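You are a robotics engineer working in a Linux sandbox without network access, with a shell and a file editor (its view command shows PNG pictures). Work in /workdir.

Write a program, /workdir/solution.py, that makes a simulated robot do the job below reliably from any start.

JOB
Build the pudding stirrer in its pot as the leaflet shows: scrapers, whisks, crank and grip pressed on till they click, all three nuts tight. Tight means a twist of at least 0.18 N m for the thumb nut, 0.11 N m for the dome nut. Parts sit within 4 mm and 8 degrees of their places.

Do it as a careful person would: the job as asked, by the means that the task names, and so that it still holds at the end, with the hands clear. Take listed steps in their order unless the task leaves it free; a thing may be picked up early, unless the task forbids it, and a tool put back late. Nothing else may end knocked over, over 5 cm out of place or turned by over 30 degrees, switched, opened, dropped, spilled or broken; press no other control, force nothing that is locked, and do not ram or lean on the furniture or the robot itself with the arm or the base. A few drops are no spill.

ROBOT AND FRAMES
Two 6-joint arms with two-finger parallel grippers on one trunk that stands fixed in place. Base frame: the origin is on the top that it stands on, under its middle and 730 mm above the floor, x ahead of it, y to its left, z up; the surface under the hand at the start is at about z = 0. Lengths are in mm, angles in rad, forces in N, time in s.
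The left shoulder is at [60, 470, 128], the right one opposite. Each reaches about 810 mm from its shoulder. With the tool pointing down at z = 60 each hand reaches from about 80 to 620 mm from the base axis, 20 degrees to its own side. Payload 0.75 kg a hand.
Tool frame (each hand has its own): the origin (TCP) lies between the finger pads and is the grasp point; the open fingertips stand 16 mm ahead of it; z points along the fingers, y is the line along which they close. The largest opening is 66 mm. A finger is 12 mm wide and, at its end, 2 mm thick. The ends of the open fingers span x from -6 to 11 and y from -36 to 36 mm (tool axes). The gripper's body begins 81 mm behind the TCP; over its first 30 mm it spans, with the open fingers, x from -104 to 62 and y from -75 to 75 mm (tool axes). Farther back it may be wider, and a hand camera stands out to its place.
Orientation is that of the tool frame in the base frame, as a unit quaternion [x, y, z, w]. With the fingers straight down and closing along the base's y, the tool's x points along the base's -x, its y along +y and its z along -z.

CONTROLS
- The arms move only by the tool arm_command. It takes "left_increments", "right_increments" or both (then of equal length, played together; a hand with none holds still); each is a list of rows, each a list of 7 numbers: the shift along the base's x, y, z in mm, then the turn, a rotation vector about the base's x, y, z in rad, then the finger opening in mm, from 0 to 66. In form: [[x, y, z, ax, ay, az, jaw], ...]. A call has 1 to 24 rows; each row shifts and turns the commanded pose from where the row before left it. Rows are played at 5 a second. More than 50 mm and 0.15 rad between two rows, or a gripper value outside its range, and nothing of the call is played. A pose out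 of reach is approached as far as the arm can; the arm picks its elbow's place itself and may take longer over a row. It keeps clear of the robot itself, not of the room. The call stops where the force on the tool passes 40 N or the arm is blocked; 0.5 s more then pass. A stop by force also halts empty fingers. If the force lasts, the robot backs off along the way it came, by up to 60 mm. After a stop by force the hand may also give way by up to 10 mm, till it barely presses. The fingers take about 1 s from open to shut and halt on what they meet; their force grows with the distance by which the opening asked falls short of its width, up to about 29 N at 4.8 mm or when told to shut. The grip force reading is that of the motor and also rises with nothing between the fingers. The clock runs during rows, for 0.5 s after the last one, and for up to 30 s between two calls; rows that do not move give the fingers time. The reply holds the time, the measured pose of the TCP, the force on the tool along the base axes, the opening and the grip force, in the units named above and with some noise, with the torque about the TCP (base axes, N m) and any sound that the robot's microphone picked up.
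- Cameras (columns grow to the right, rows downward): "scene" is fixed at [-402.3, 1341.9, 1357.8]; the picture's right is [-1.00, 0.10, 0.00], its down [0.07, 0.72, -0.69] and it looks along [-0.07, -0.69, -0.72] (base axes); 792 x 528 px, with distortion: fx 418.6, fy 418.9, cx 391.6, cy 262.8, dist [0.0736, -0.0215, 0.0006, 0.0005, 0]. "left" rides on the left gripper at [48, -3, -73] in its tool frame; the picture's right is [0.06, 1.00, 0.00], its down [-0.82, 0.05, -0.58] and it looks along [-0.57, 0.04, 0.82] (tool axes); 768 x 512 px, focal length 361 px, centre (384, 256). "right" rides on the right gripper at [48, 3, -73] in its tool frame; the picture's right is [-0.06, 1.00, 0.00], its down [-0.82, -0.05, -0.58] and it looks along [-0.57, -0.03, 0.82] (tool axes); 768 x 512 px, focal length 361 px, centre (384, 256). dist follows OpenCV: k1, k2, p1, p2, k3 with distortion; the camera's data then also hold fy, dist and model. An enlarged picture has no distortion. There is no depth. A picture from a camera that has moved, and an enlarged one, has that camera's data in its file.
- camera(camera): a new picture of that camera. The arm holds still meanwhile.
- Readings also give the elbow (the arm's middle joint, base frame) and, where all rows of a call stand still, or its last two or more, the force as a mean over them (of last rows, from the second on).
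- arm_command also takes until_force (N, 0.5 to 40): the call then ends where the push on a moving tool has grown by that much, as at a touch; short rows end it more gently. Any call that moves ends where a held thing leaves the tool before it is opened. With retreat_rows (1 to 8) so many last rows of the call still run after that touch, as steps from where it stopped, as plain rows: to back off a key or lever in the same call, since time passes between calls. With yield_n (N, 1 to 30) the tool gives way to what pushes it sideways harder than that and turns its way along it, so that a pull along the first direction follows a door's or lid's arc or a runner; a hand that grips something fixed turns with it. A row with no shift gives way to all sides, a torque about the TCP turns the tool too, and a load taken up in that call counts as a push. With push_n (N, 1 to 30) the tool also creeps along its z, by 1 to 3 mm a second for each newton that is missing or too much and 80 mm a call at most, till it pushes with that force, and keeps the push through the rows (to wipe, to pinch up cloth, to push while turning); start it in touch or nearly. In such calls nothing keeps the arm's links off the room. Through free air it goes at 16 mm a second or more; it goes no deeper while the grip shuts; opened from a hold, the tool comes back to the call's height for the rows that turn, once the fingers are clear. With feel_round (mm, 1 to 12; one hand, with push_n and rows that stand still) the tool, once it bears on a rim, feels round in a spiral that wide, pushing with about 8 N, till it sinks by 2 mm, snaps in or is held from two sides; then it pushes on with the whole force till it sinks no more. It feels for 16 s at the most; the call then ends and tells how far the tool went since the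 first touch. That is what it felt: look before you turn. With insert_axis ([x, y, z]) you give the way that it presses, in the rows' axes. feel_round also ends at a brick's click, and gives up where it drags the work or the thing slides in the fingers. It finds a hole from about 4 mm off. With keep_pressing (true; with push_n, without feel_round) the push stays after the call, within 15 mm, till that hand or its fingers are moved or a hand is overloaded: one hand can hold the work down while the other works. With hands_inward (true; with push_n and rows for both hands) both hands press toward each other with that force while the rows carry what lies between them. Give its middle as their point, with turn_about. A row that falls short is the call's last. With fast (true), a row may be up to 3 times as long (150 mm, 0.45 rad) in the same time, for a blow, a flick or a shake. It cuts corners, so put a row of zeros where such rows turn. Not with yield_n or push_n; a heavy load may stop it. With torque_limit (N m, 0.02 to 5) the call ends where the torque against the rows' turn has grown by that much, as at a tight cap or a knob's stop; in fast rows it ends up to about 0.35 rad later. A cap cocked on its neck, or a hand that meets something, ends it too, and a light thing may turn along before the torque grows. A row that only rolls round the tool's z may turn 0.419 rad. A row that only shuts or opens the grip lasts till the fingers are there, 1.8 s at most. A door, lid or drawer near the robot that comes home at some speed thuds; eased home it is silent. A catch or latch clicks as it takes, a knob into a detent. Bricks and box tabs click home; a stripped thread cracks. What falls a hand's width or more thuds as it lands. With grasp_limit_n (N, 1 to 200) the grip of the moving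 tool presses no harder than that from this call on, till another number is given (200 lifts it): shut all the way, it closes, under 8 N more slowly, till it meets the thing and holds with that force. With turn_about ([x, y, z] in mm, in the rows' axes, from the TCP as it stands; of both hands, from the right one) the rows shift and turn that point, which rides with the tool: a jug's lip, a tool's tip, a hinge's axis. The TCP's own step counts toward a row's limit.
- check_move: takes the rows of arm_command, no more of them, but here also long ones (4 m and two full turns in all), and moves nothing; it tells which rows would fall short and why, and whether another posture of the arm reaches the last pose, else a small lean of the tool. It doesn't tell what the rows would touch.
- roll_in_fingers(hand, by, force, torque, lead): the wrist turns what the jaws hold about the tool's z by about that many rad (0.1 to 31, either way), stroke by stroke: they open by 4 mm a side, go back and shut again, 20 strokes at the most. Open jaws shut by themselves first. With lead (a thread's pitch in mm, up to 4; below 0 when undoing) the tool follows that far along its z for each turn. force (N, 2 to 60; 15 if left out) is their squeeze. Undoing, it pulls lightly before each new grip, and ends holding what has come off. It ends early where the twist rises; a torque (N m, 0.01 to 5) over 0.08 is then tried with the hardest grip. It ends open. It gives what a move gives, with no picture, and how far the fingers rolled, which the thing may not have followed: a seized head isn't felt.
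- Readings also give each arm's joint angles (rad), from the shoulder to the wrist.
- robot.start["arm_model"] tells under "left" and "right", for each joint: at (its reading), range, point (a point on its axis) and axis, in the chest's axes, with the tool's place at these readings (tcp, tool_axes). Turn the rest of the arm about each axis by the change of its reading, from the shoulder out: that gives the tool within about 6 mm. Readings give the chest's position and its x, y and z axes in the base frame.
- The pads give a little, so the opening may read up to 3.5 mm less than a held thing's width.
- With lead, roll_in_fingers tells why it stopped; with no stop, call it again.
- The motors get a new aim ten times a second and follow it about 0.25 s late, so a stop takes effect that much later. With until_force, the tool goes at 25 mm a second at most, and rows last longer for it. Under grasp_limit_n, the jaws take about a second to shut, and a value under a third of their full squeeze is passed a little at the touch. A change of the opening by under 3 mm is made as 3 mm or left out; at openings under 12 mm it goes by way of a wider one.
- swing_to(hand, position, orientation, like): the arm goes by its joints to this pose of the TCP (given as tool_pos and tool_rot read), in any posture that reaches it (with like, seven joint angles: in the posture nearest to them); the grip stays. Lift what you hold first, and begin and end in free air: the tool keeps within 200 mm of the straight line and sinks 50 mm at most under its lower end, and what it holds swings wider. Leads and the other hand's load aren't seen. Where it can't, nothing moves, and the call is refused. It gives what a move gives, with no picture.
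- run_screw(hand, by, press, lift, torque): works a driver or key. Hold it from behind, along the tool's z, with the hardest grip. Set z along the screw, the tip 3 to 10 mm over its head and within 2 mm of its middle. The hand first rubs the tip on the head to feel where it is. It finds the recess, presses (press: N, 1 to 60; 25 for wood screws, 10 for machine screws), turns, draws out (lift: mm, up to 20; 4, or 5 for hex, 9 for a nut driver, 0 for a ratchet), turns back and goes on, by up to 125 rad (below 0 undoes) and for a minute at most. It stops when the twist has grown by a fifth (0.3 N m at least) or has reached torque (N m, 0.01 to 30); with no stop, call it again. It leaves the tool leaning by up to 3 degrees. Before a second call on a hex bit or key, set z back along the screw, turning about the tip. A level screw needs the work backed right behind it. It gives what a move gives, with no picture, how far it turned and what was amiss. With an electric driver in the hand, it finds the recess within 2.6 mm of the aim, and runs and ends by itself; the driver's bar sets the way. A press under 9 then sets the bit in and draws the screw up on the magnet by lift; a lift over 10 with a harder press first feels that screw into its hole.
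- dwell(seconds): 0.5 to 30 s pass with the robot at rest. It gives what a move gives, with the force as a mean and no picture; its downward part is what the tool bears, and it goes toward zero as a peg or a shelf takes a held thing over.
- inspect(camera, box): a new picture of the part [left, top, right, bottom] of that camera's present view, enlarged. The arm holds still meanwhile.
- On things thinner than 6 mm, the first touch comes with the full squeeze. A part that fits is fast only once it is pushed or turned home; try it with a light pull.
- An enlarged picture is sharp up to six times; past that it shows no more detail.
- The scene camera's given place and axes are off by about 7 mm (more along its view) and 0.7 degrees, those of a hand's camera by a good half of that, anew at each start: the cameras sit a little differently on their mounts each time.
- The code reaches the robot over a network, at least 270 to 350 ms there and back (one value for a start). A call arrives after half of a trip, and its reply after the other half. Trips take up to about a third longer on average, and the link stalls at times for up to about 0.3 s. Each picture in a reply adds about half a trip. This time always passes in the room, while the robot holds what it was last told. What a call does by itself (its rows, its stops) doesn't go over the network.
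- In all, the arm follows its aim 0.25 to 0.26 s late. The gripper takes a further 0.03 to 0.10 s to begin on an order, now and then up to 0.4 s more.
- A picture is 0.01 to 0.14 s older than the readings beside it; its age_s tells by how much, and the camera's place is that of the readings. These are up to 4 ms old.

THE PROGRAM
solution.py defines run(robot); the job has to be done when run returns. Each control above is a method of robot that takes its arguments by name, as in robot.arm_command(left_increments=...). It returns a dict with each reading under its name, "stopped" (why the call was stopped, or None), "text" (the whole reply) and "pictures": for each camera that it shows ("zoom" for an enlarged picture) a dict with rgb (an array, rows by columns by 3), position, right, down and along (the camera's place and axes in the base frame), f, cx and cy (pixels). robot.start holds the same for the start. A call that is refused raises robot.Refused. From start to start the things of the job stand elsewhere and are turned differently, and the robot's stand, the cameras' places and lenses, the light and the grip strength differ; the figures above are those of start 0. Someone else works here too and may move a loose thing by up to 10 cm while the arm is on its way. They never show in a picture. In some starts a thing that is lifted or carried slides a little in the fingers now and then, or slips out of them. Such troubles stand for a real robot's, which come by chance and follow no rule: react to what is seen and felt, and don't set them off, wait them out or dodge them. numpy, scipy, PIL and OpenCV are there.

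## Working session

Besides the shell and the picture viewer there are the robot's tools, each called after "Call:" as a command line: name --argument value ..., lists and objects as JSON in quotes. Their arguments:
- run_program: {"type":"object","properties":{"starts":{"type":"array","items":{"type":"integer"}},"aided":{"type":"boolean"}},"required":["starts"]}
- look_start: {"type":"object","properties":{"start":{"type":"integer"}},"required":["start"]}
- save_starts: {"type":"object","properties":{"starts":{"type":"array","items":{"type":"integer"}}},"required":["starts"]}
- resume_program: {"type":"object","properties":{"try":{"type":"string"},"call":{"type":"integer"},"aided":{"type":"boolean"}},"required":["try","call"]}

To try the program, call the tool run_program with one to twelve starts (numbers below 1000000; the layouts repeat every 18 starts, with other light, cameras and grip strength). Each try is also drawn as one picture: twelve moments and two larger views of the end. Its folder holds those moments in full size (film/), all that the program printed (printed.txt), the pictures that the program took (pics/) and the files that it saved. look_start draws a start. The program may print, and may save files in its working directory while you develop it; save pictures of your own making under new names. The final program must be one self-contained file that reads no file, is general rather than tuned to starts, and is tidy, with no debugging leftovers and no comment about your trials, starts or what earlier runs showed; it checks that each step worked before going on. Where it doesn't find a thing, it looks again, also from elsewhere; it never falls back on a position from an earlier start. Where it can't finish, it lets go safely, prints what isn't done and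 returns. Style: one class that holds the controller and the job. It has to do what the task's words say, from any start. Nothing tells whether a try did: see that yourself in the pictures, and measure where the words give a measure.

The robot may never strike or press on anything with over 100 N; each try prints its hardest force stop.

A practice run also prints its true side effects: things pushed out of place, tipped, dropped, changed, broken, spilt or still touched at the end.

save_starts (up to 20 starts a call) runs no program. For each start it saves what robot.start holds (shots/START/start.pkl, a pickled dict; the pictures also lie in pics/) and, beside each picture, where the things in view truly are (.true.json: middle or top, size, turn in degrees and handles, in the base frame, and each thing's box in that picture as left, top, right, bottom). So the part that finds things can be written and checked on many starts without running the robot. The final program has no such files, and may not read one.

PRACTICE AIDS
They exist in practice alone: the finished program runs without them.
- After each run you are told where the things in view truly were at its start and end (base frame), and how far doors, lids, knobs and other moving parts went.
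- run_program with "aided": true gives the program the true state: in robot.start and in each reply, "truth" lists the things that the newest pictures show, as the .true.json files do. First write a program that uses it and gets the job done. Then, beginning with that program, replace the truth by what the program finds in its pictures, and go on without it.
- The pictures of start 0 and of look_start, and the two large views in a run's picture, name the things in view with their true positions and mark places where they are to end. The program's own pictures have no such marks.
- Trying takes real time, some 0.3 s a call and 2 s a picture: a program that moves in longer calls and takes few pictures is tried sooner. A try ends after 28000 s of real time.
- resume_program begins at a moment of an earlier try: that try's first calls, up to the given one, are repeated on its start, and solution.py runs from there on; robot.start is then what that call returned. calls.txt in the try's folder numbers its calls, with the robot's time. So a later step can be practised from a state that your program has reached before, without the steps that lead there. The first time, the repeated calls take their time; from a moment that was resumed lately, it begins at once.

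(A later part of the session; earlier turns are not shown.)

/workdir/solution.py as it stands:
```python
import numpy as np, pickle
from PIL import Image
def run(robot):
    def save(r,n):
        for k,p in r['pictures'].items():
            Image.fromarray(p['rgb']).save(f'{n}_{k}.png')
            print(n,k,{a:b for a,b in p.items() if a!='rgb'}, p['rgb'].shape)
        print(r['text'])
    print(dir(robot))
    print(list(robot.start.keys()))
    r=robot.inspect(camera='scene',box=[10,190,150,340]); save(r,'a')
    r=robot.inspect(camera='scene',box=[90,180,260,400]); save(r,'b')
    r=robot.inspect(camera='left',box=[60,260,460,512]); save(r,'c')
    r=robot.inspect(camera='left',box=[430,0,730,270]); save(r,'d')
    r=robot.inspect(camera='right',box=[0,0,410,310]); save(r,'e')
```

Call:
run_program --starts '[0]' --aided true

```text
start 0: the program ran to its end; ended at 3 s after 5 calls; force stops 0; side effects: none; picture: runs/003_start0/film.png
truly, at the start (base frame, mm): stirring pot middle [405.0, 119.0, 52.0], turned -88.0 degrees; stirrer paddle middle [435.0, 390.0, 71.0], turned -45.0 degrees; half lid middle [424.0, -177.0, 22.0], turned 0.0 degrees; half lid middle [494.0, -340.0, 21.0], turned 131.0 degrees; wooden bridge middle [370.0, -92.0, 24.0], turned 0.0 degrees; shaft bush middle [314.0, -388.0, 11.0], turned -147.0 degrees; pot scraper middle [240.0, 444.0, 17.0], turned -31.0 degrees; whisk cage middle [330.0, 410.0, 41.0], turned -90.0 degrees; thumb nut middle [330.0, 330.0, 17.0], turned -90.0 degrees; pot scraper middle [227.0, 253.0, 7.0], turned -103.0 degrees; whisk cage middle [295.0, 540.0, 27.0], turned -5.0 degrees; thumb nut middle [248.0, 306.0, 17.0], turned -25.0 degrees; stirrer crank middle [299.0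, -190.0, 27.0], turned -90.0 degrees; dome nut middle [181.0, -313.0, 10.0], turned 26.0 degrees; wooden grip middle [379.0, -319.0, 22.0], turned 104.0 degrees; bridge board middle [369.0, -192.0, 9.0], turned -90.0 degrees
truly, at the end (base frame, mm): stirring pot middle [405.0, 119.0, 52.0], turned -88.0 degrees; stirrer paddle middle [435.0, 390.0, 71.0], turned -45.0 degrees; half lid middle [424.0, -177.0, 22.0], turned 0.0 degrees; half lid middle [494.0, -340.0, 21.0], turned 131.0 degrees; wooden bridge middle [370.0, -92.0, 24.0], turned 0.0 degrees; shaft bush middle [314.0, -388.0, 11.0], turned -147.0 degrees; pot scraper middle [240.0, 444.0, 17.0], turned -31.0 degrees; whisk cage middle [330.0, 410.0, 41.0], turned -90.0 degrees; thumb nut middle [330.0, 330.0, 17.0], turned -90.0 degrees; pot scraper middle [227.0, 253.0, 7.0], turned -103.0 degrees; whisk cage middle [295.0, 540.0, 27.0], turned -5.0 degrees; thumb nut middle [248.0, 306.0, 17.0], turned -25.0 degrees; stirrer crank middle [299.0, -190.0, 27.0], turned -90.0 degrees; dome nut middle [181.0, -313.0, 10.0], turned 26.0 degrees; wooden grip middle [379.0, -319.0, 22.0], turned 104.0 degrees; bridge board middle [369.0, -192.0, 9.0], turned -90.0 degrees
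['Refused', '__class__', '__delattr__', '__dict__', '__dir__', '__doc__', '__eq__', '__firstlineno__', '__format__', '__ge__', '__getattr__', '__getattribute__', '__getstate__', '__gt__', '__hash__', '__init__', '__init_subclass__', '__le__', '__lt__', '__module__', '__ne__', '__new__', '__reduce__', '__reduce_ex__', '__repr__', '__setattr__', '__sizeof__', '__static_attributes__', '__str__', '__subclasshook__', '__weakref__', '_answer', '_n', 'start']
['stopped', 'text', 'clock', 'left_tool_pos', 'left_tool_rot', 'left_wrist_force', 'left_ft_torque', 'left_width', 'left_gripper_force', 'left_joint angles', 'left_elbow', 'right_tool_pos', 'right_tool_rot', 'right_wrist_force', 'right_ft_torque', 'right_width', 'right_gripper_force', 'right_joint angles', 'right_elbow', 'chest position', 'chest axes', 'truth', 'pictures', 'arm_model']
a zoom {'position': array([-402.3, 1341.9, 1357.8]), 'right': array([-0.9951,  0.0986,  0.    ]), 'down': array([ 0.0714,  0.7208, -0.6895]), 'along': array([-0.068 , -0.6861, -0.7243]), 'f': 1495.4, 'cx': 1402.6, 'cy': 254.4, 'age_s': 0.063} (524, 792, 3)
3.57 times; it has an f, cx and cy of its own
b zoom {'position': array([-402.3, 1341.9, 1357.8]), 'right': array([-0.9951,  0.0986,  0.    ]), 'down': array([ 0.0714,  0.7208, -0.6895]), 'along': array([-0.068 , -0.6861, -0.7243]), 'f': 1009.6, 'cx': 905.6, 'cy': 197.7, 'age_s': 0.103} (524, 792, 3)
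2.41 times; it has an f, cx and cy of its own
c zoom {'position': array([226.9, 220.4, 399.7]), 'right': array([-0.0556,  0.9984,  0.012 ]), 'down': array([0.8218, 0.0389, 0.5683]), 'along': array([ 0.567 ,  0.0414, -0.8227]), 'f': 693.9, 'cx': 622.1, 'cy': 20.5, 'age_s': 0.043} (512, 768, 3)
1.92 times; it has an f, cx and cy of its own
d zoom {'position': array([226.9, 220.4, 399.7]), 'right': array([-0.0556,  0.9984,  0.012 ]), 'down': array([0.8218, 0.0389, 0.5683]), 'along': array([ 0.5669,  0.0415, -0.8227]), 'f': 685.3, 'cx': 39.8, 'cy': 485.5, 'age_s': 0.046} (512, 768, 3)
1.90 times; it has an f, cx and cy of its own
e zoom {'position': array([237.9, -32.5, 331.3]), 'right': array([ 0.0565,  0.9982, -0.0173]), 'down': array([ 0.8211, -0.0366,  0.5697]), 'along': array([ 0.5681, -0.0464, -0.8217]), 'f': 596.9, 'cx': 634.2, 'cy': 422.8, 'age_s': 0.029} (512, 768, 3)
1.65 times; it has an f, cx and cy of its own
```

```bash
cd /workdir; ls -R runs/003_start0; cat runs/003_start0/calls.txt; ls
```

```text
runs/003_start0:
a_zoom.png
b_zoom.png
c_zoom.png
calls.txt
d_zoom.png
e_zoom.png
film
film.png
pics
printed.txt
solution.py

runs/003_start0/film:
00_0s.png
01_0s.png
02_0s.png
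03_0s.png
04_0s.png
05_0s.png
06_3s.png
07_3s.png
08_3s.png
09_3s.png
10_3s.png
11_3s.png

runs/003_start0/pics:
000_left.json
000_left.png
000_right.json
000_right.png
000_scene.json
000_scene.png
001_zoom.json
001_zoom.png
002_zoom.json
002_zoom.png
003_zoom.json
003_zoom.png
004_zoom.json
004_zoom.png
005_zoom.json
005_zoom.png
1 0.2 s inspect
2 0.8 s inspect
3 1.5 s inspect
4 2.1 s inspect
5 2.8 s inspect
pics
runs
shots
showtrue.py
solution.py
start0
```

View /workdir/runs/003_start0/film.png

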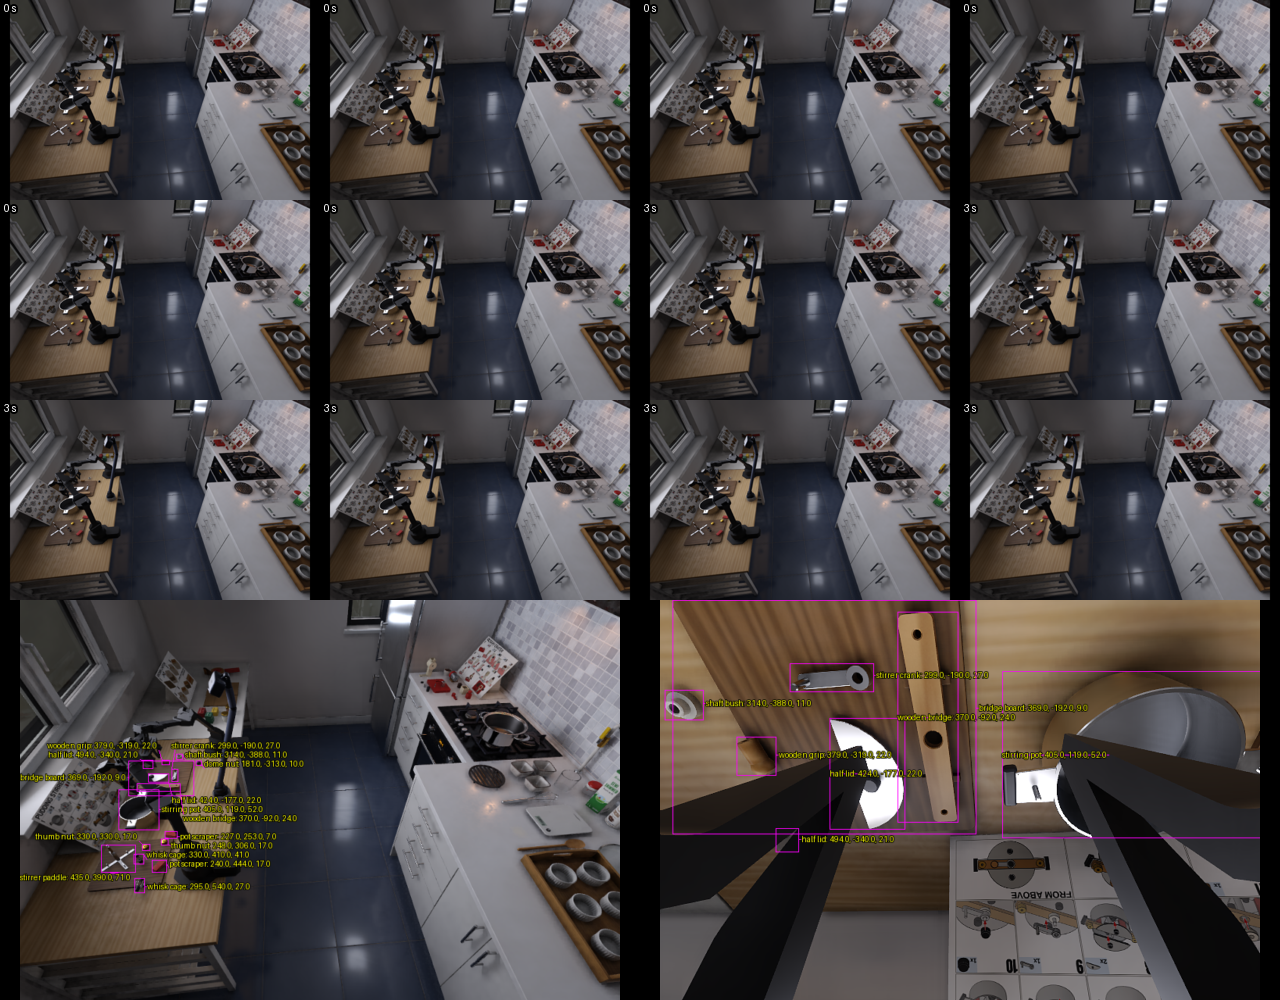

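```bash
mkdir -p /workdir/dev; cd /workdir; cat > dev/base.py <<'E'
import numpy as np, pickle, json
from PIL import Image
from scipy.spatial.transform import Rotation as Rot
DOWN=np.array([[-1.,0,0],[0,1,0],[0,0,-1]])
def rz(a): return Rot.from_rotvec([0,0,a]).as_matrix()
def ry(a): return Rot.from_rotvec([0,a,0]).as_matrix()
def rx(a): return Rot.from_rotvec([a,0,0]).as_matrix()
class B:
    def __init__(s,robot):
        s.r=robot; s.last=robot.start; s.jaw={'left':66,'right':66}; s.n=0
    def pose(s,h):
        return np.array(s.last[h+'_tool_pos'],float), Rot.from_quat(s.last[h+'_tool_rot']).as_matrix()
    def move(s,h,p,R=None,jaw=None,step=40,**kw):
        p0,R0=s.pose(h)
        if R is None: R=R0
        if jaw is not None: s.jaw[h]=jaw
        d=np.array(p)-p0; w=Rot.from_matrix(R@R0.T).as_rotvec()
        n=int(max(1,np.ceil(np.linalg.norm(d)/step),np.ceil(np.linalg.norm(w)/0.14)))
        rows=[[*(d/n),*(w/n),s.jaw[h]]]*n
        rows=[[float(v) for v in r] for r in rows]
        for i in range(0,n,24):
            s.last=s.r.arm_command(**{h+'_increments':rows[i:i+24]},**kw)
        return s.last
    def save(s,r,n):
        for k,p in r['pictures'].items():
            Image.fromarray(p['rgb']).save(f'{n}_{k}.png')
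E
cat dev/base.py > solution.py; cat >> solution.py <<'E'
def run(robot):
    b=B(robot)
    r=b.move('right',[286,-200,300]); print(r['text'], r['pictures'].keys())
    for i,(y,z) in enumerate([(220,330),(220,250),(120,330),(120,250),(20,330),(20,250)]):
        r=b.move('left',[450,y,z],ry(-1.0)@DOWN); print(r['text'])
        r=robot.camera(camera='left'); b.save(r,f'l{i}')
        r=robot.inspect(camera='left',box=[200,0,568,200]); b.save(r,f'z{i}')
E
```

```text
(no output)
```

Call:
run_program --starts '[0]' --aided true

```text
start 0: the program ran to its end; ended at 19 s after 19 calls; force stops 0; side effects: none; picture: runs/004_start0/film.png
truly, at the start (base frame, mm): stirring pot middle [405.0, 119.0, 52.0], turned -88.0 degrees; stirrer paddle middle [435.0, 390.0, 71.0], turned -45.0 degrees; half lid middle [424.0, -177.0, 22.0], turned 0.0 degrees; half lid middle [494.0, -340.0, 21.0], turned 131.0 degrees; wooden bridge middle [370.0, -92.0, 24.0], turned 0.0 degrees; shaft bush middle [314.0, -388.0, 11.0], turned -147.0 degrees; pot scraper middle [240.0, 444.0, 17.0], turned -31.0 degrees; whisk cage middle [330.0, 410.0, 41.0], turned -90.0 degrees; thumb nut middle [330.0, 330.0, 17.0], turned -90.0 degrees; pot scraper middle [227.0, 253.0, 7.0], turned -103.0 degrees; whisk cage middle [295.0, 540.0, 27.0], turned -5.0 degrees; thumb nut middle [248.0, 306.0, 17.0], turned -25.0 degrees; stirrer crank middle [299.0, -190.0, 27.0], turned -90.0 degrees; dome nut middle [181.0, -313.0, 10.0], turned 26.0 degrees; wooden grip middle [379.0, -319.0, 22.0], turned 104.0 degrees; bridge board middle [369.0, -192.0, 9.0], turned -90.0 degrees
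truly, at the end (base frame, mm): stirring pot middle [405.0, 119.0, 52.0], turned -88.0 degrees; stirrer paddle middle [435.0, 390.0, 71.0], turned -45.0 degrees; half lid middle [424.0, -177.0, 22.0], turned 0.0 degrees; half lid middle [494.0, -340.0, 21.0], turned 131.0 degrees; wooden bridge middle [370.0, -92.0, 24.0], turned 0.0 degrees; shaft bush middle [314.0, -388.0, 11.0], turned -147.0 degrees; pot scraper middle [240.0, 444.0, 17.0], turned -31.0 degrees; whisk cage middle [330.0, 410.0, 41.0], turned -90.0 degrees; thumb nut middle [330.0, 330.0, 17.0], turned -90.0 degrees; pot scraper middle [227.0, 253.0, 7.0], turned -103.0 degrees; whisk cage middle [295.0, 540.0, 27.0], turned -5.0 degrees; thumb nut middle [248.0, 306.0, 17.0], turned -25.0 degrees; stirrer crank middle [299.0, -190.0, 27.0], turned -90.0 degrees; dome nut middle [181.0, -313.0, 10.0], turned 26.0 degrees; wooden grip middle [379.0, -319.0, 22.0], turned 104.0 degrees; stirrer leaflet middle [637.0, 115.0, 133.0], turned -90.0 degrees
ht_elbow: [102.9, -418.9, 427.0]
left joints allow a turn about the tool's z of: [4.189, -1.745]
chest position: [0.2, 0.0, 128.0]
chest axes: [[1.0, 0.0, 0.0], [0.0, 1.0, 0.0], [0.0, 0.0, 1.0]]
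clock: 12.4
left_tool_pos: [450.4, 119.8, 257.0]
left_tool_rot: [-0.006, 0.878, 0.0, 0.479]
left_wrist_force: [-0.7, -1.3, 3.7]
left_ft_torque: [0.08, 0.18, 0.13]
left_width: 66.0
left_gripper_force: 0.1
left_joint angles: [1.005, 0.204, 0.0, 1.517, -0.988, 1.023, 1.389]
left_elbow: [123.8, 369.0, 410.2]
right_tool_pos: [285.1, -199.1, 302.2]
right_tool_rot: [-0.002, 1.0, -0.008, -0.007]
right_wrist_force: [4.7, 4.4, 2.5]
right_ft_torque: [-0.01, 0.07, -0.05]
right_width: 66.0
right_gripper_force: 0.1
right_joint angles: [0.878, 0.023, 0.0, 1.295, 0.0, 1.847, 0.873]
right_elbow: [102.2, -419.0, 427.0]
left joints allow a turn about the tool's z of: [4.363, -1.571]
chest position: [0.2, 0.0, 128.0]
chest axes: [[1.0, 0.0, 0.0], [0.0, 1.0, 0.0], [0.0, 0.0, 1.0]]
clock: 15.3
left_tool_pos: [449.2, 21.2, 324.2]
left_tool_rot: [0.004, 0.878, 0.004, 0.48]
left_wrist_force: [-5.1, 10.7, -5.3]
left_ft_torque: [-0.03, -0.1, 0.0]
left_width: 66.0
left_gripper_force: 0.0
left_joint angles: [1.114, 0.572, 0.0, 0.712, -0.881, 1.367, 1.063]
left_elbow: [153.9, 279.1, 347.9]
right_tool_pos: [285.0, -199.3, 302.3]
right_tool_rot: [-0.002, 1.0, -0.008, -0.007]
right_wrist_force: [4.4, 4.5, 3.3]
right_ft_torque: [0.0, 0.05, 0.02]
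right_width: 66.0
right_gripper_force: 0.2
right_joint angles: [0.878, 0.021, 0.0, 1.295, 0.0, 1.847, 0.873]
right_elbow: [102.2, -419.0, 427.0]
left joints allow a turn about the tool's z of: [4.014, -1.92]
chest position: [0.2, 0.0, 128.0]
chest axes: [[1.0, 0.0, 0.0], [0.0, 1.0, 0.0], [0.0, 0.0, 1.0]]
clock: 17.9
left_tool_pos: [451.2, 16.7, 235.3]
left_tool_rot: [0.005, 0.881, 0.012, 0.474]
left_wrist_force: [6.8, -13.8, 1.4]
left_ft_torque: [0.04, 0.09, 0.06]
left_width: 66.0
left_gripper_force: 0.0
left_joint angles: [1.114, 0.557, 0.0, 1.035, -0.944, 1.197, 1.304]
left_elbow: [151.9, 283.0, 350.8]
right_tool_pos: [284.9, -199.4, 302.5]
right_tool_rot: [-0.002, 1.0, -0.008, -0.007]
right_wrist_force: [2.7, 4.0, 1.1]
right_ft_torque: [0.0, 0.03, 0.0]
right_width: 66.0
right_gripper_force: 0.0
right_joint angles: [0.878, 0.021, 0.0, 1.295, 0.0, 1.847, 0.873]
right_elbow: [102.2, -419.0, 427.0]
left joints allow a turn about the tool's z of: [4.363, -1.745]
chest position: [0.2, 0.0, 128.0]
chest axes: [[1.0, 0.0, 0.0], [0.0, 1.0, 0.0], [0.0, 0.0, 1.0]]
```

```bash
cd /workdir/runs/004_start0; ls pics | head -30; head -30 printed.txt; python3 -c "
from PIL import Image
ims=[Image.open(f'l{i}_left.png').rotate(180) for i in range(6)]
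W=Image.new('RGB',(768*2,512*3))
for i,m in enumerate(ims): W.paste(m,((i%2)*768,(i//2)*512))
W.save('/workdir/pics/m.png')
"
```

```text
000_left.json
000_left.png
000_right.json
000_right.png
000_scene.json
000_scene.png
003_left.json
003_left.png
004_zoom.json
004_zoom.png
007_left.json
007_left.png
008_zoom.json
008_zoom.png
010_left.json
010_left.png
011_zoom.json
011_zoom.png
014_left.json
014_left.png
015_zoom.json
015_zoom.png
017_left.json
017_left.png
018_zoom.json
018_zoom.png
021_left.json
021_left.png
022_zoom.json
022_zoom.png
clock: 1.7
left_tool_pos: [274.6, 223.5, 327.3]
left_tool_rot: [0.002, 1.0, 0.006, -0.005]
left_wrist_force: [0.1, 0.8, -2.2]
left_ft_torque: [-0.11, -0.12, -0.02]
left_width: 66.0
left_gripper_force: 0.1
left_joint angles: [0.855, -0.045, 0.0, 1.288, 0.0, 1.915, 0.852]
left_elbow: [90.0, 435.0, 430.1]
right_tool_pos: [286.2, -197.4, 302.6]
right_tool_rot: [-0.002, 1.0, -0.007, -0.006]
right_wrist_force: [5.8, 7.9, 5.7]
right_ft_torque: [0.05, 0.02, -0.01]
right_width: 66.0
right_gripper_force: 0.1
right_joint angles: [0.878, 0.028, 0.0, 1.286, 0.002, 1.847, 0.874]
right_elbow: [103.0, -418.0, 426.1]
right joints allow a turn about the tool's z of: [2.094, -3.84]
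chest position: [0.2, 0.0, 128.0]
chest axes: [[1.0, 0.0, 0.0], [0.0, 1.0, 0.0], [0.0, 0.0, 1.0]] dict_keys([])
clock: 4.2
left_tool_pos: [447.9, 218.2, 328.8]
left_tool_rot: [0.005, 0.879, -0.003, 0.477]
left_wrist_force: [0.7, -1.7, 3.3]
left_ft_torque: [0.04, 0.19, 0.14]
left_width: 66.0
left_gripper_force: 0.1
left_joint angles: [0.848, -0.086, 0.0, 1.637, -0.841, 0.988, 1.094]
left_elbow: [82.0, 445.0, 432.1]
right_tool_pos: [285.6, -198.1, 302.1]
```

View /workdir/pics/m.png

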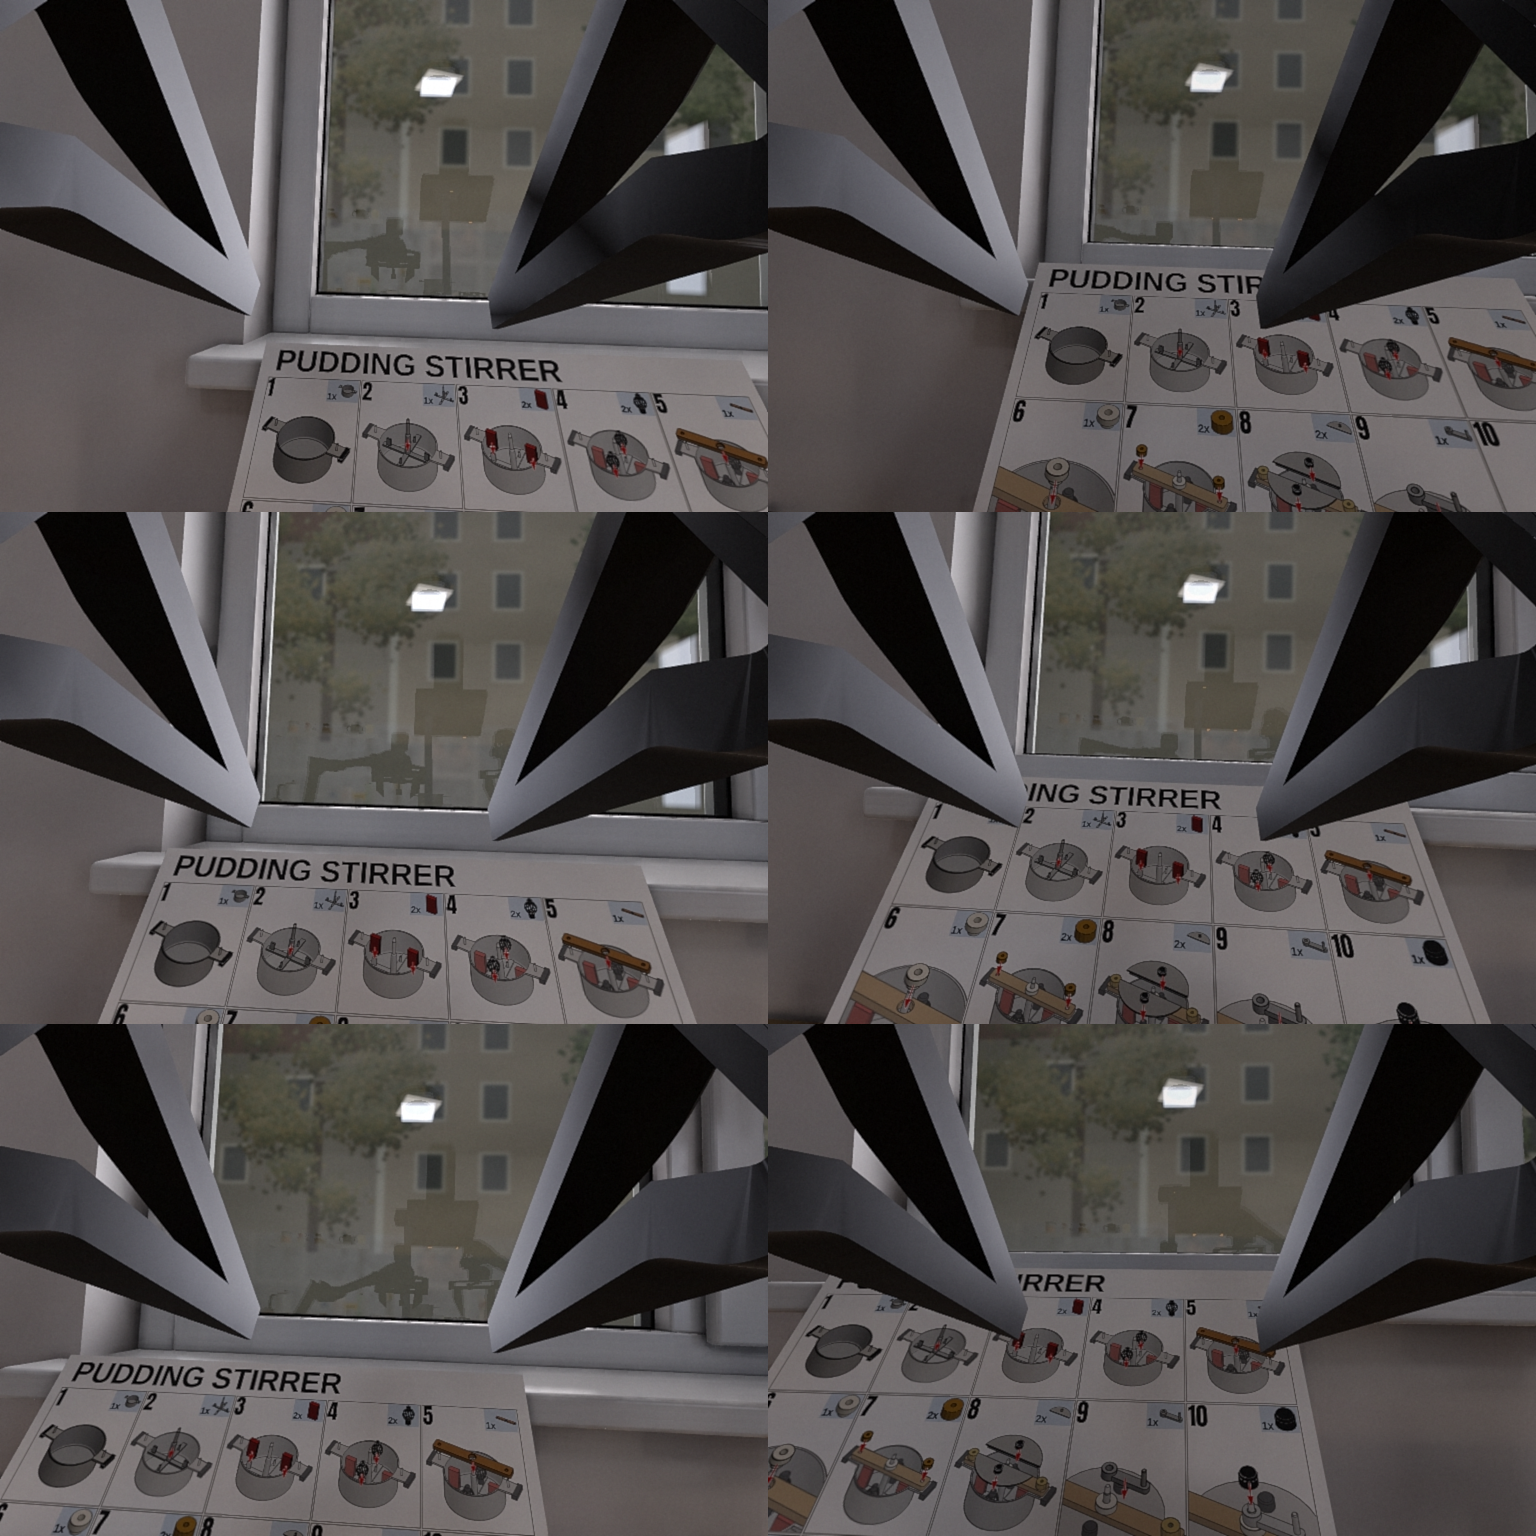

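```bash
cd /workdir; cat >> dev/base.py <<'E'
def proj(p,X):
    d=np.asarray(X,float)-p['position']
    z=d@p['along']
    return np.stack([p['cx']+p['f']*(d@p['right'])/z, p['cy']+p['f']*(d@p['down'])/z],-1)
E
cat dev/base.py > solution.py; cat >> solution.py <<'E'
def run(robot):
    b=B(robot)
    r=b.move('right',[286,-200,300])
    for row,(s) in enumerate([0.74,0.45,0.16]):
        for col in range(5):
            X=np.array([540+193*s,115+164-82*col,265*s])
            R=ry(-0.45)@DOWN
            cam=X+np.array([-0.76,0,0.65])*(230 if row<2 else 290)
            r=b.move('left',cam-R@np.array([48,0,-73]),R)
            p=robot.camera(camera='left')['pictures']['left']
            u,v=proj(p,X); w=100 if row<2 else 85
            r=robot.inspect(camera='left',box=[int(u-w*1.2),int(v-w),int(u+w*1.2),int(v+w)]); b.save(r,f'z{row}{col}')
E
```

```text
(no output)
```

Call:
run_program --starts '[0]'

```text
start 0: the program crashed; ended at 12 s after 13 calls; force stops 0; side effects: none; picture: runs/005_start0/film.png
truly, at the start (base frame, mm): stirring pot middle [405.0, 119.0, 52.0], turned -88.0 degrees; stirrer paddle middle [435.0, 390.0, 71.0], turned -45.0 degrees; half lid middle [424.0, -177.0, 22.0], turned 0.0 degrees; half lid middle [494.0, -340.0, 21.0], turned 131.0 degrees; wooden bridge middle [370.0, -92.0, 24.0], turned 0.0 degrees; shaft bush middle [314.0, -388.0, 11.0], turned -147.0 degrees; pot scraper middle [240.0, 444.0, 17.0], turned -31.0 degrees; whisk cage middle [330.0, 410.0, 41.0], turned -90.0 degrees; thumb nut middle [330.0, 330.0, 17.0], turned -90.0 degrees; pot scraper middle [227.0, 253.0, 7.0], turned -103.0 degrees; whisk cage middle [295.0, 540.0, 27.0], turned -5.0 degrees; thumb nut middle [248.0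, 306.0, 17.0], turned -25.0 degrees; stirrer crank middle [299.0, -190.0, 27.0], turned -90.0 degrees; dome nut middle [181.0, -313.0, 10.0], turned 26.0 degrees; wooden grip middle [379.0, -319.0, 22.0], turned 104.0 degrees; bridge board middle [369.0, -192.0, 9.0], turned -90.0 degrees
truly, at the end (base frame, mm): stirring pot middle [405.0, 119.0, 52.0], turned -88.0 degrees; stirrer paddle middle [435.0, 390.0, 71.0], turned -45.0 degrees; half lid middle [424.0, -177.0, 22.0], turned 0.0 degrees; half lid middle [494.0, -340.0, 21.0], turned 131.0 degrees; wooden bridge middle [370.0, -92.0, 24.0], turned 0.0 degrees; shaft bush middle [314.0, -388.0, 11.0], turned -147.0 degrees; pot scraper middle [240.0, 444.0, 17.0], turned -31.0 degrees; whisk cage middle [330.0, 410.0, 41.0], turned -90.0 degrees; thumb nut middle [330.0, 330.0, 17.0], turned -90.0 degrees; whisk cage middle [295.0, 540.0, 27.0], turned -5.0 degrees; thumb nut middle [248.0, 306.0, 17.0], turned -25.0 degrees; stirrer crank middle [299.0, -190.0, 27.0], turned -90.0 degrees; dome nut middle [181.0, -313.0, 10.0], turned 26.0 degrees; wooden grip middle [379.0, -319.0, 22.0], turned 104.0 degrees; stirrer leaflet middle [637.0, 115.0, 133.0], turned -90.0 degrees; bridge board middle [369.0, -192.0, 9.0], turned -90.0 degrees
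Traceback (most recent call last):
  File "solution.py", line 42, in run
    r=robot.inspect(camera='left',box=[int(u-w*1.2),int(v-w),int(u+w*1.2),int(v+w)]); b.save(r,f'z{row}{col}')
Refused: -68 is not a number from 0 to 768
```

```bash
cd /workdir; cat runs/005_start0/calls.txt | tr '\n' ';'; cat runs/005_start0/pics/*left.json; cat dev/base.py > solution.py; cat >> solution.py <<'E'
def run(robot):
    b=B(robot)
    r=b.move('right',[286,-250,300])
    for row,(s) in enumerate([0.74,0.45,0.16]):
        for col in range(5):
            X=np.array([540+193*s,115+164-82*col,265*s])
            R=ry(-0.45)@DOWN
            cam=X+np.array([-0.76,0,0.65])*(230 if row<2 else 290)
            cam[1]=max(cam[1],100)
            R=rz(np.arctan2(X[1]-cam[1],X[0]-cam[0]))@R
            r=b.move('left',cam-R@np.array([48,0,-73]),R)
            if r['stopped']: print(r['stopped'])
            p=robot.camera(camera='left')['pictures']['left']
            u,v=proj(p,X); w=100 if row<2 else 85
            u=np.clip(u,w*1.2,768-w*1.2); v=np.clip(v,w,512-w)
            r=robot.inspect(camera='left',box=[int(u-w*1.2),int(v-w),int(u+w*1.2),int(v+w)]); b.save(r,f'z{row}{col}')
E
```

```text
1 1.7 s arm_command;2 4.1 s arm_command;3 4.4 s camera;4 4.9 s inspect;5 6.5 s arm_command;6 6.8 s camera;7 7.3 s inspect;8 8.7 s arm_command;9 9.0 s camera;10 9.5 s inspect;11 10.8 s arm_command;12 11.2 s camera;{"position": [227.0, 220.2, 399.6], "right": [-0.0556, 0.9984, 0.0107], "down": [0.8212, 0.0396, 0.5692], "along": [0.5679, 0.0404, -0.8221], "f": 361.4, "cx": 384.0, "cy": 256.0, "age_s": 0.03}{"position": [506.7, 275.6, 340.1], "right": [-0.0479, 0.9983, -0.0337], "down": [0.4942, 0.0531, 0.8677], "along": [0.868, 0.0249, -0.4959], "f": 361.4, "cx": 384.0, "cy": 256.0, "age_s": 0.049}{"position":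 [507.2, 234.7, 342.5], "right": [-0.0411, 0.9987, -0.0287], "down": [0.4831, 0.0451, 0.8744], "along": [0.8746, 0.0221, -0.4843], "f": 361.4, "cx": 384.0, "cy": 256.0, "age_s": 0.038}{"position": [507.4, 234.7, 342.3], "right": [-0.0467, 0.9985, -0.0283], "down": [0.4839, 0.0474, 0.8738], "along": [0.8739, 0.0271, -0.4854], "f": 361.4, "cx": 384.0, "cy": 256.0, "age_s": 0.027}{"position": [506.6, 231.7, 342.2], "right": [-0.046, 0.9985, -0.03], "down": [0.4813, 0.0486, 0.8751], "along": [0.8753, 0.0259, -0.4829], "f": 361.4, "cx": 384.0, "cy": 256.0, "age_s": 0.044}
```

Call:
run_program --starts '[0]' --aided true

```text
start 0: the program ran to its end; ended at 42 s after 46 calls; force stops 0; side effects: none; picture: runs/006_start0/film.png
truly, at the start (base frame, mm): stirring pot middle [405.0, 119.0, 52.0], turned -88.0 degrees; stirrer paddle middle [435.0, 390.0, 71.0], turned -45.0 degrees; half lid middle [424.0, -177.0, 22.0], turned 0.0 degrees; half lid middle [494.0, -340.0, 21.0], turned 131.0 degrees; wooden bridge middle [370.0, -92.0, 24.0], turned 0.0 degrees; shaft bush middle [314.0, -388.0, 11.0], turned -147.0 degrees; pot scraper middle [240.0, 444.0, 17.0], turned -31.0 degrees; whisk cage middle [330.0, 410.0, 41.0], turned -90.0 degrees; thumb nut middle [330.0, 330.0, 17.0], turned -90.0 degrees; pot scraper middle [227.0, 253.0, 7.0], turned -103.0 degrees; whisk cage middle [295.0, 540.0, 27.0], turned -5.0 degrees; thumb nut middle [248.0, 306.0, 17.0], turned -25.0 degrees; stirrer crank middle [299.0, -190.0, 27.0], turned -90.0 degrees; dome nut middle [181.0, -313.0, 10.0], turned 26.0 degrees; wooden grip middle [379.0, -319.0, 22.0], turned 104.0 degrees; bridge board middle [369.0, -192.0, 9.0], turned -90.0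 degrees
truly, at the end (base frame, mm): stirring pot middle [405.0, 119.0, 52.0], turned -88.0 degrees; stirrer paddle middle [435.0, 390.0, 71.0], turned -45.0 degrees; half lid middle [424.0, -177.0, 22.0], turned 0.0 degrees; half lid middle [494.0, -340.0, 21.0], turned 131.0 degrees; wooden bridge middle [370.0, -92.0, 24.0], turned 0.0 degrees; shaft bush middle [314.0, -388.0, 11.0], turned -147.0 degrees; pot scraper middle [240.0, 444.0, 17.0], turned -31.0 degrees; whisk cage middle [330.0, 410.0, 41.0], turned -90.0 degrees; thumb nut middle [330.0, 330.0, 17.0], turned -90.0 degrees; pot scraper middle [227.0, 253.0, 7.0], turned -103.0 degrees; whisk cage middle [295.0, 540.0, 27.0], turned -5.0 degrees; thumb nut middle [248.0, 306.0, 17.0], turned -25.0 degrees; stirrer crank middle [299.0, -190.0, 27.0], turned -90.0 degrees; dome nut middle [181.0, -313.0, 10.0], turned 26.0 degrees; wooden grip middle [379.0, -319.0, 22.0], turned 104.0 degrees; stirrer leaflet middle [637.0, 115.0, 133.0], turned -90.0 degrees
```

```bash
cd /workdir/runs/006_start0; cat pics/*left.json | tr '}' '\n' | cut -c1-40; python3 -c "
from PIL import Image
for r in range(3):
  ims=[Image.open(f'z{r}{i}_zoom.png').rotate(180).point(lambda v:min(255,int(v*1.6))) for i in range(5)]
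  W=Image.new('RGB',(640*3,512*2))
  for i,m in enumerate(ims): W.paste(m.crop((64,0,704,512)),((i%3)*640,(i//3)*512))
  W.save(f'/workdir/pics/m{r}.png')
"
```

```text
{"position": [227.0, 220.2, 399.6], "rig
{"position": [506.2, 275.4, 340.8], "rig
{"position": [507.3, 234.7, 342.0], "rig
{"position": [507.0, 232.8, 341.6], "rig
{"position": [506.1, 230.4, 341.1], "rig
{"position": [505.3, 227.5, 341.2], "rig
{"position": [452.7, 275.4, 259.5], "rig
{"position": [446.0, 198.4, 271.6], "rig
{"position": [454.8, 110.5, 268.4], "rig
{"position": [453.0, 99.4, 268.2], "righ
{"position": [451.2, 95.7, 253.9], "righ
{"position": [347.5, 276.1, 245.4], "rig
{"position": [346.0, 198.1, 230.4], "rig
{"position": [351.5, 111.3, 227.5], "rig
{"position": [349.9, 97.9, 229.5], "righ
{"position": [348.7, 95.1, 229.6], "righ
```

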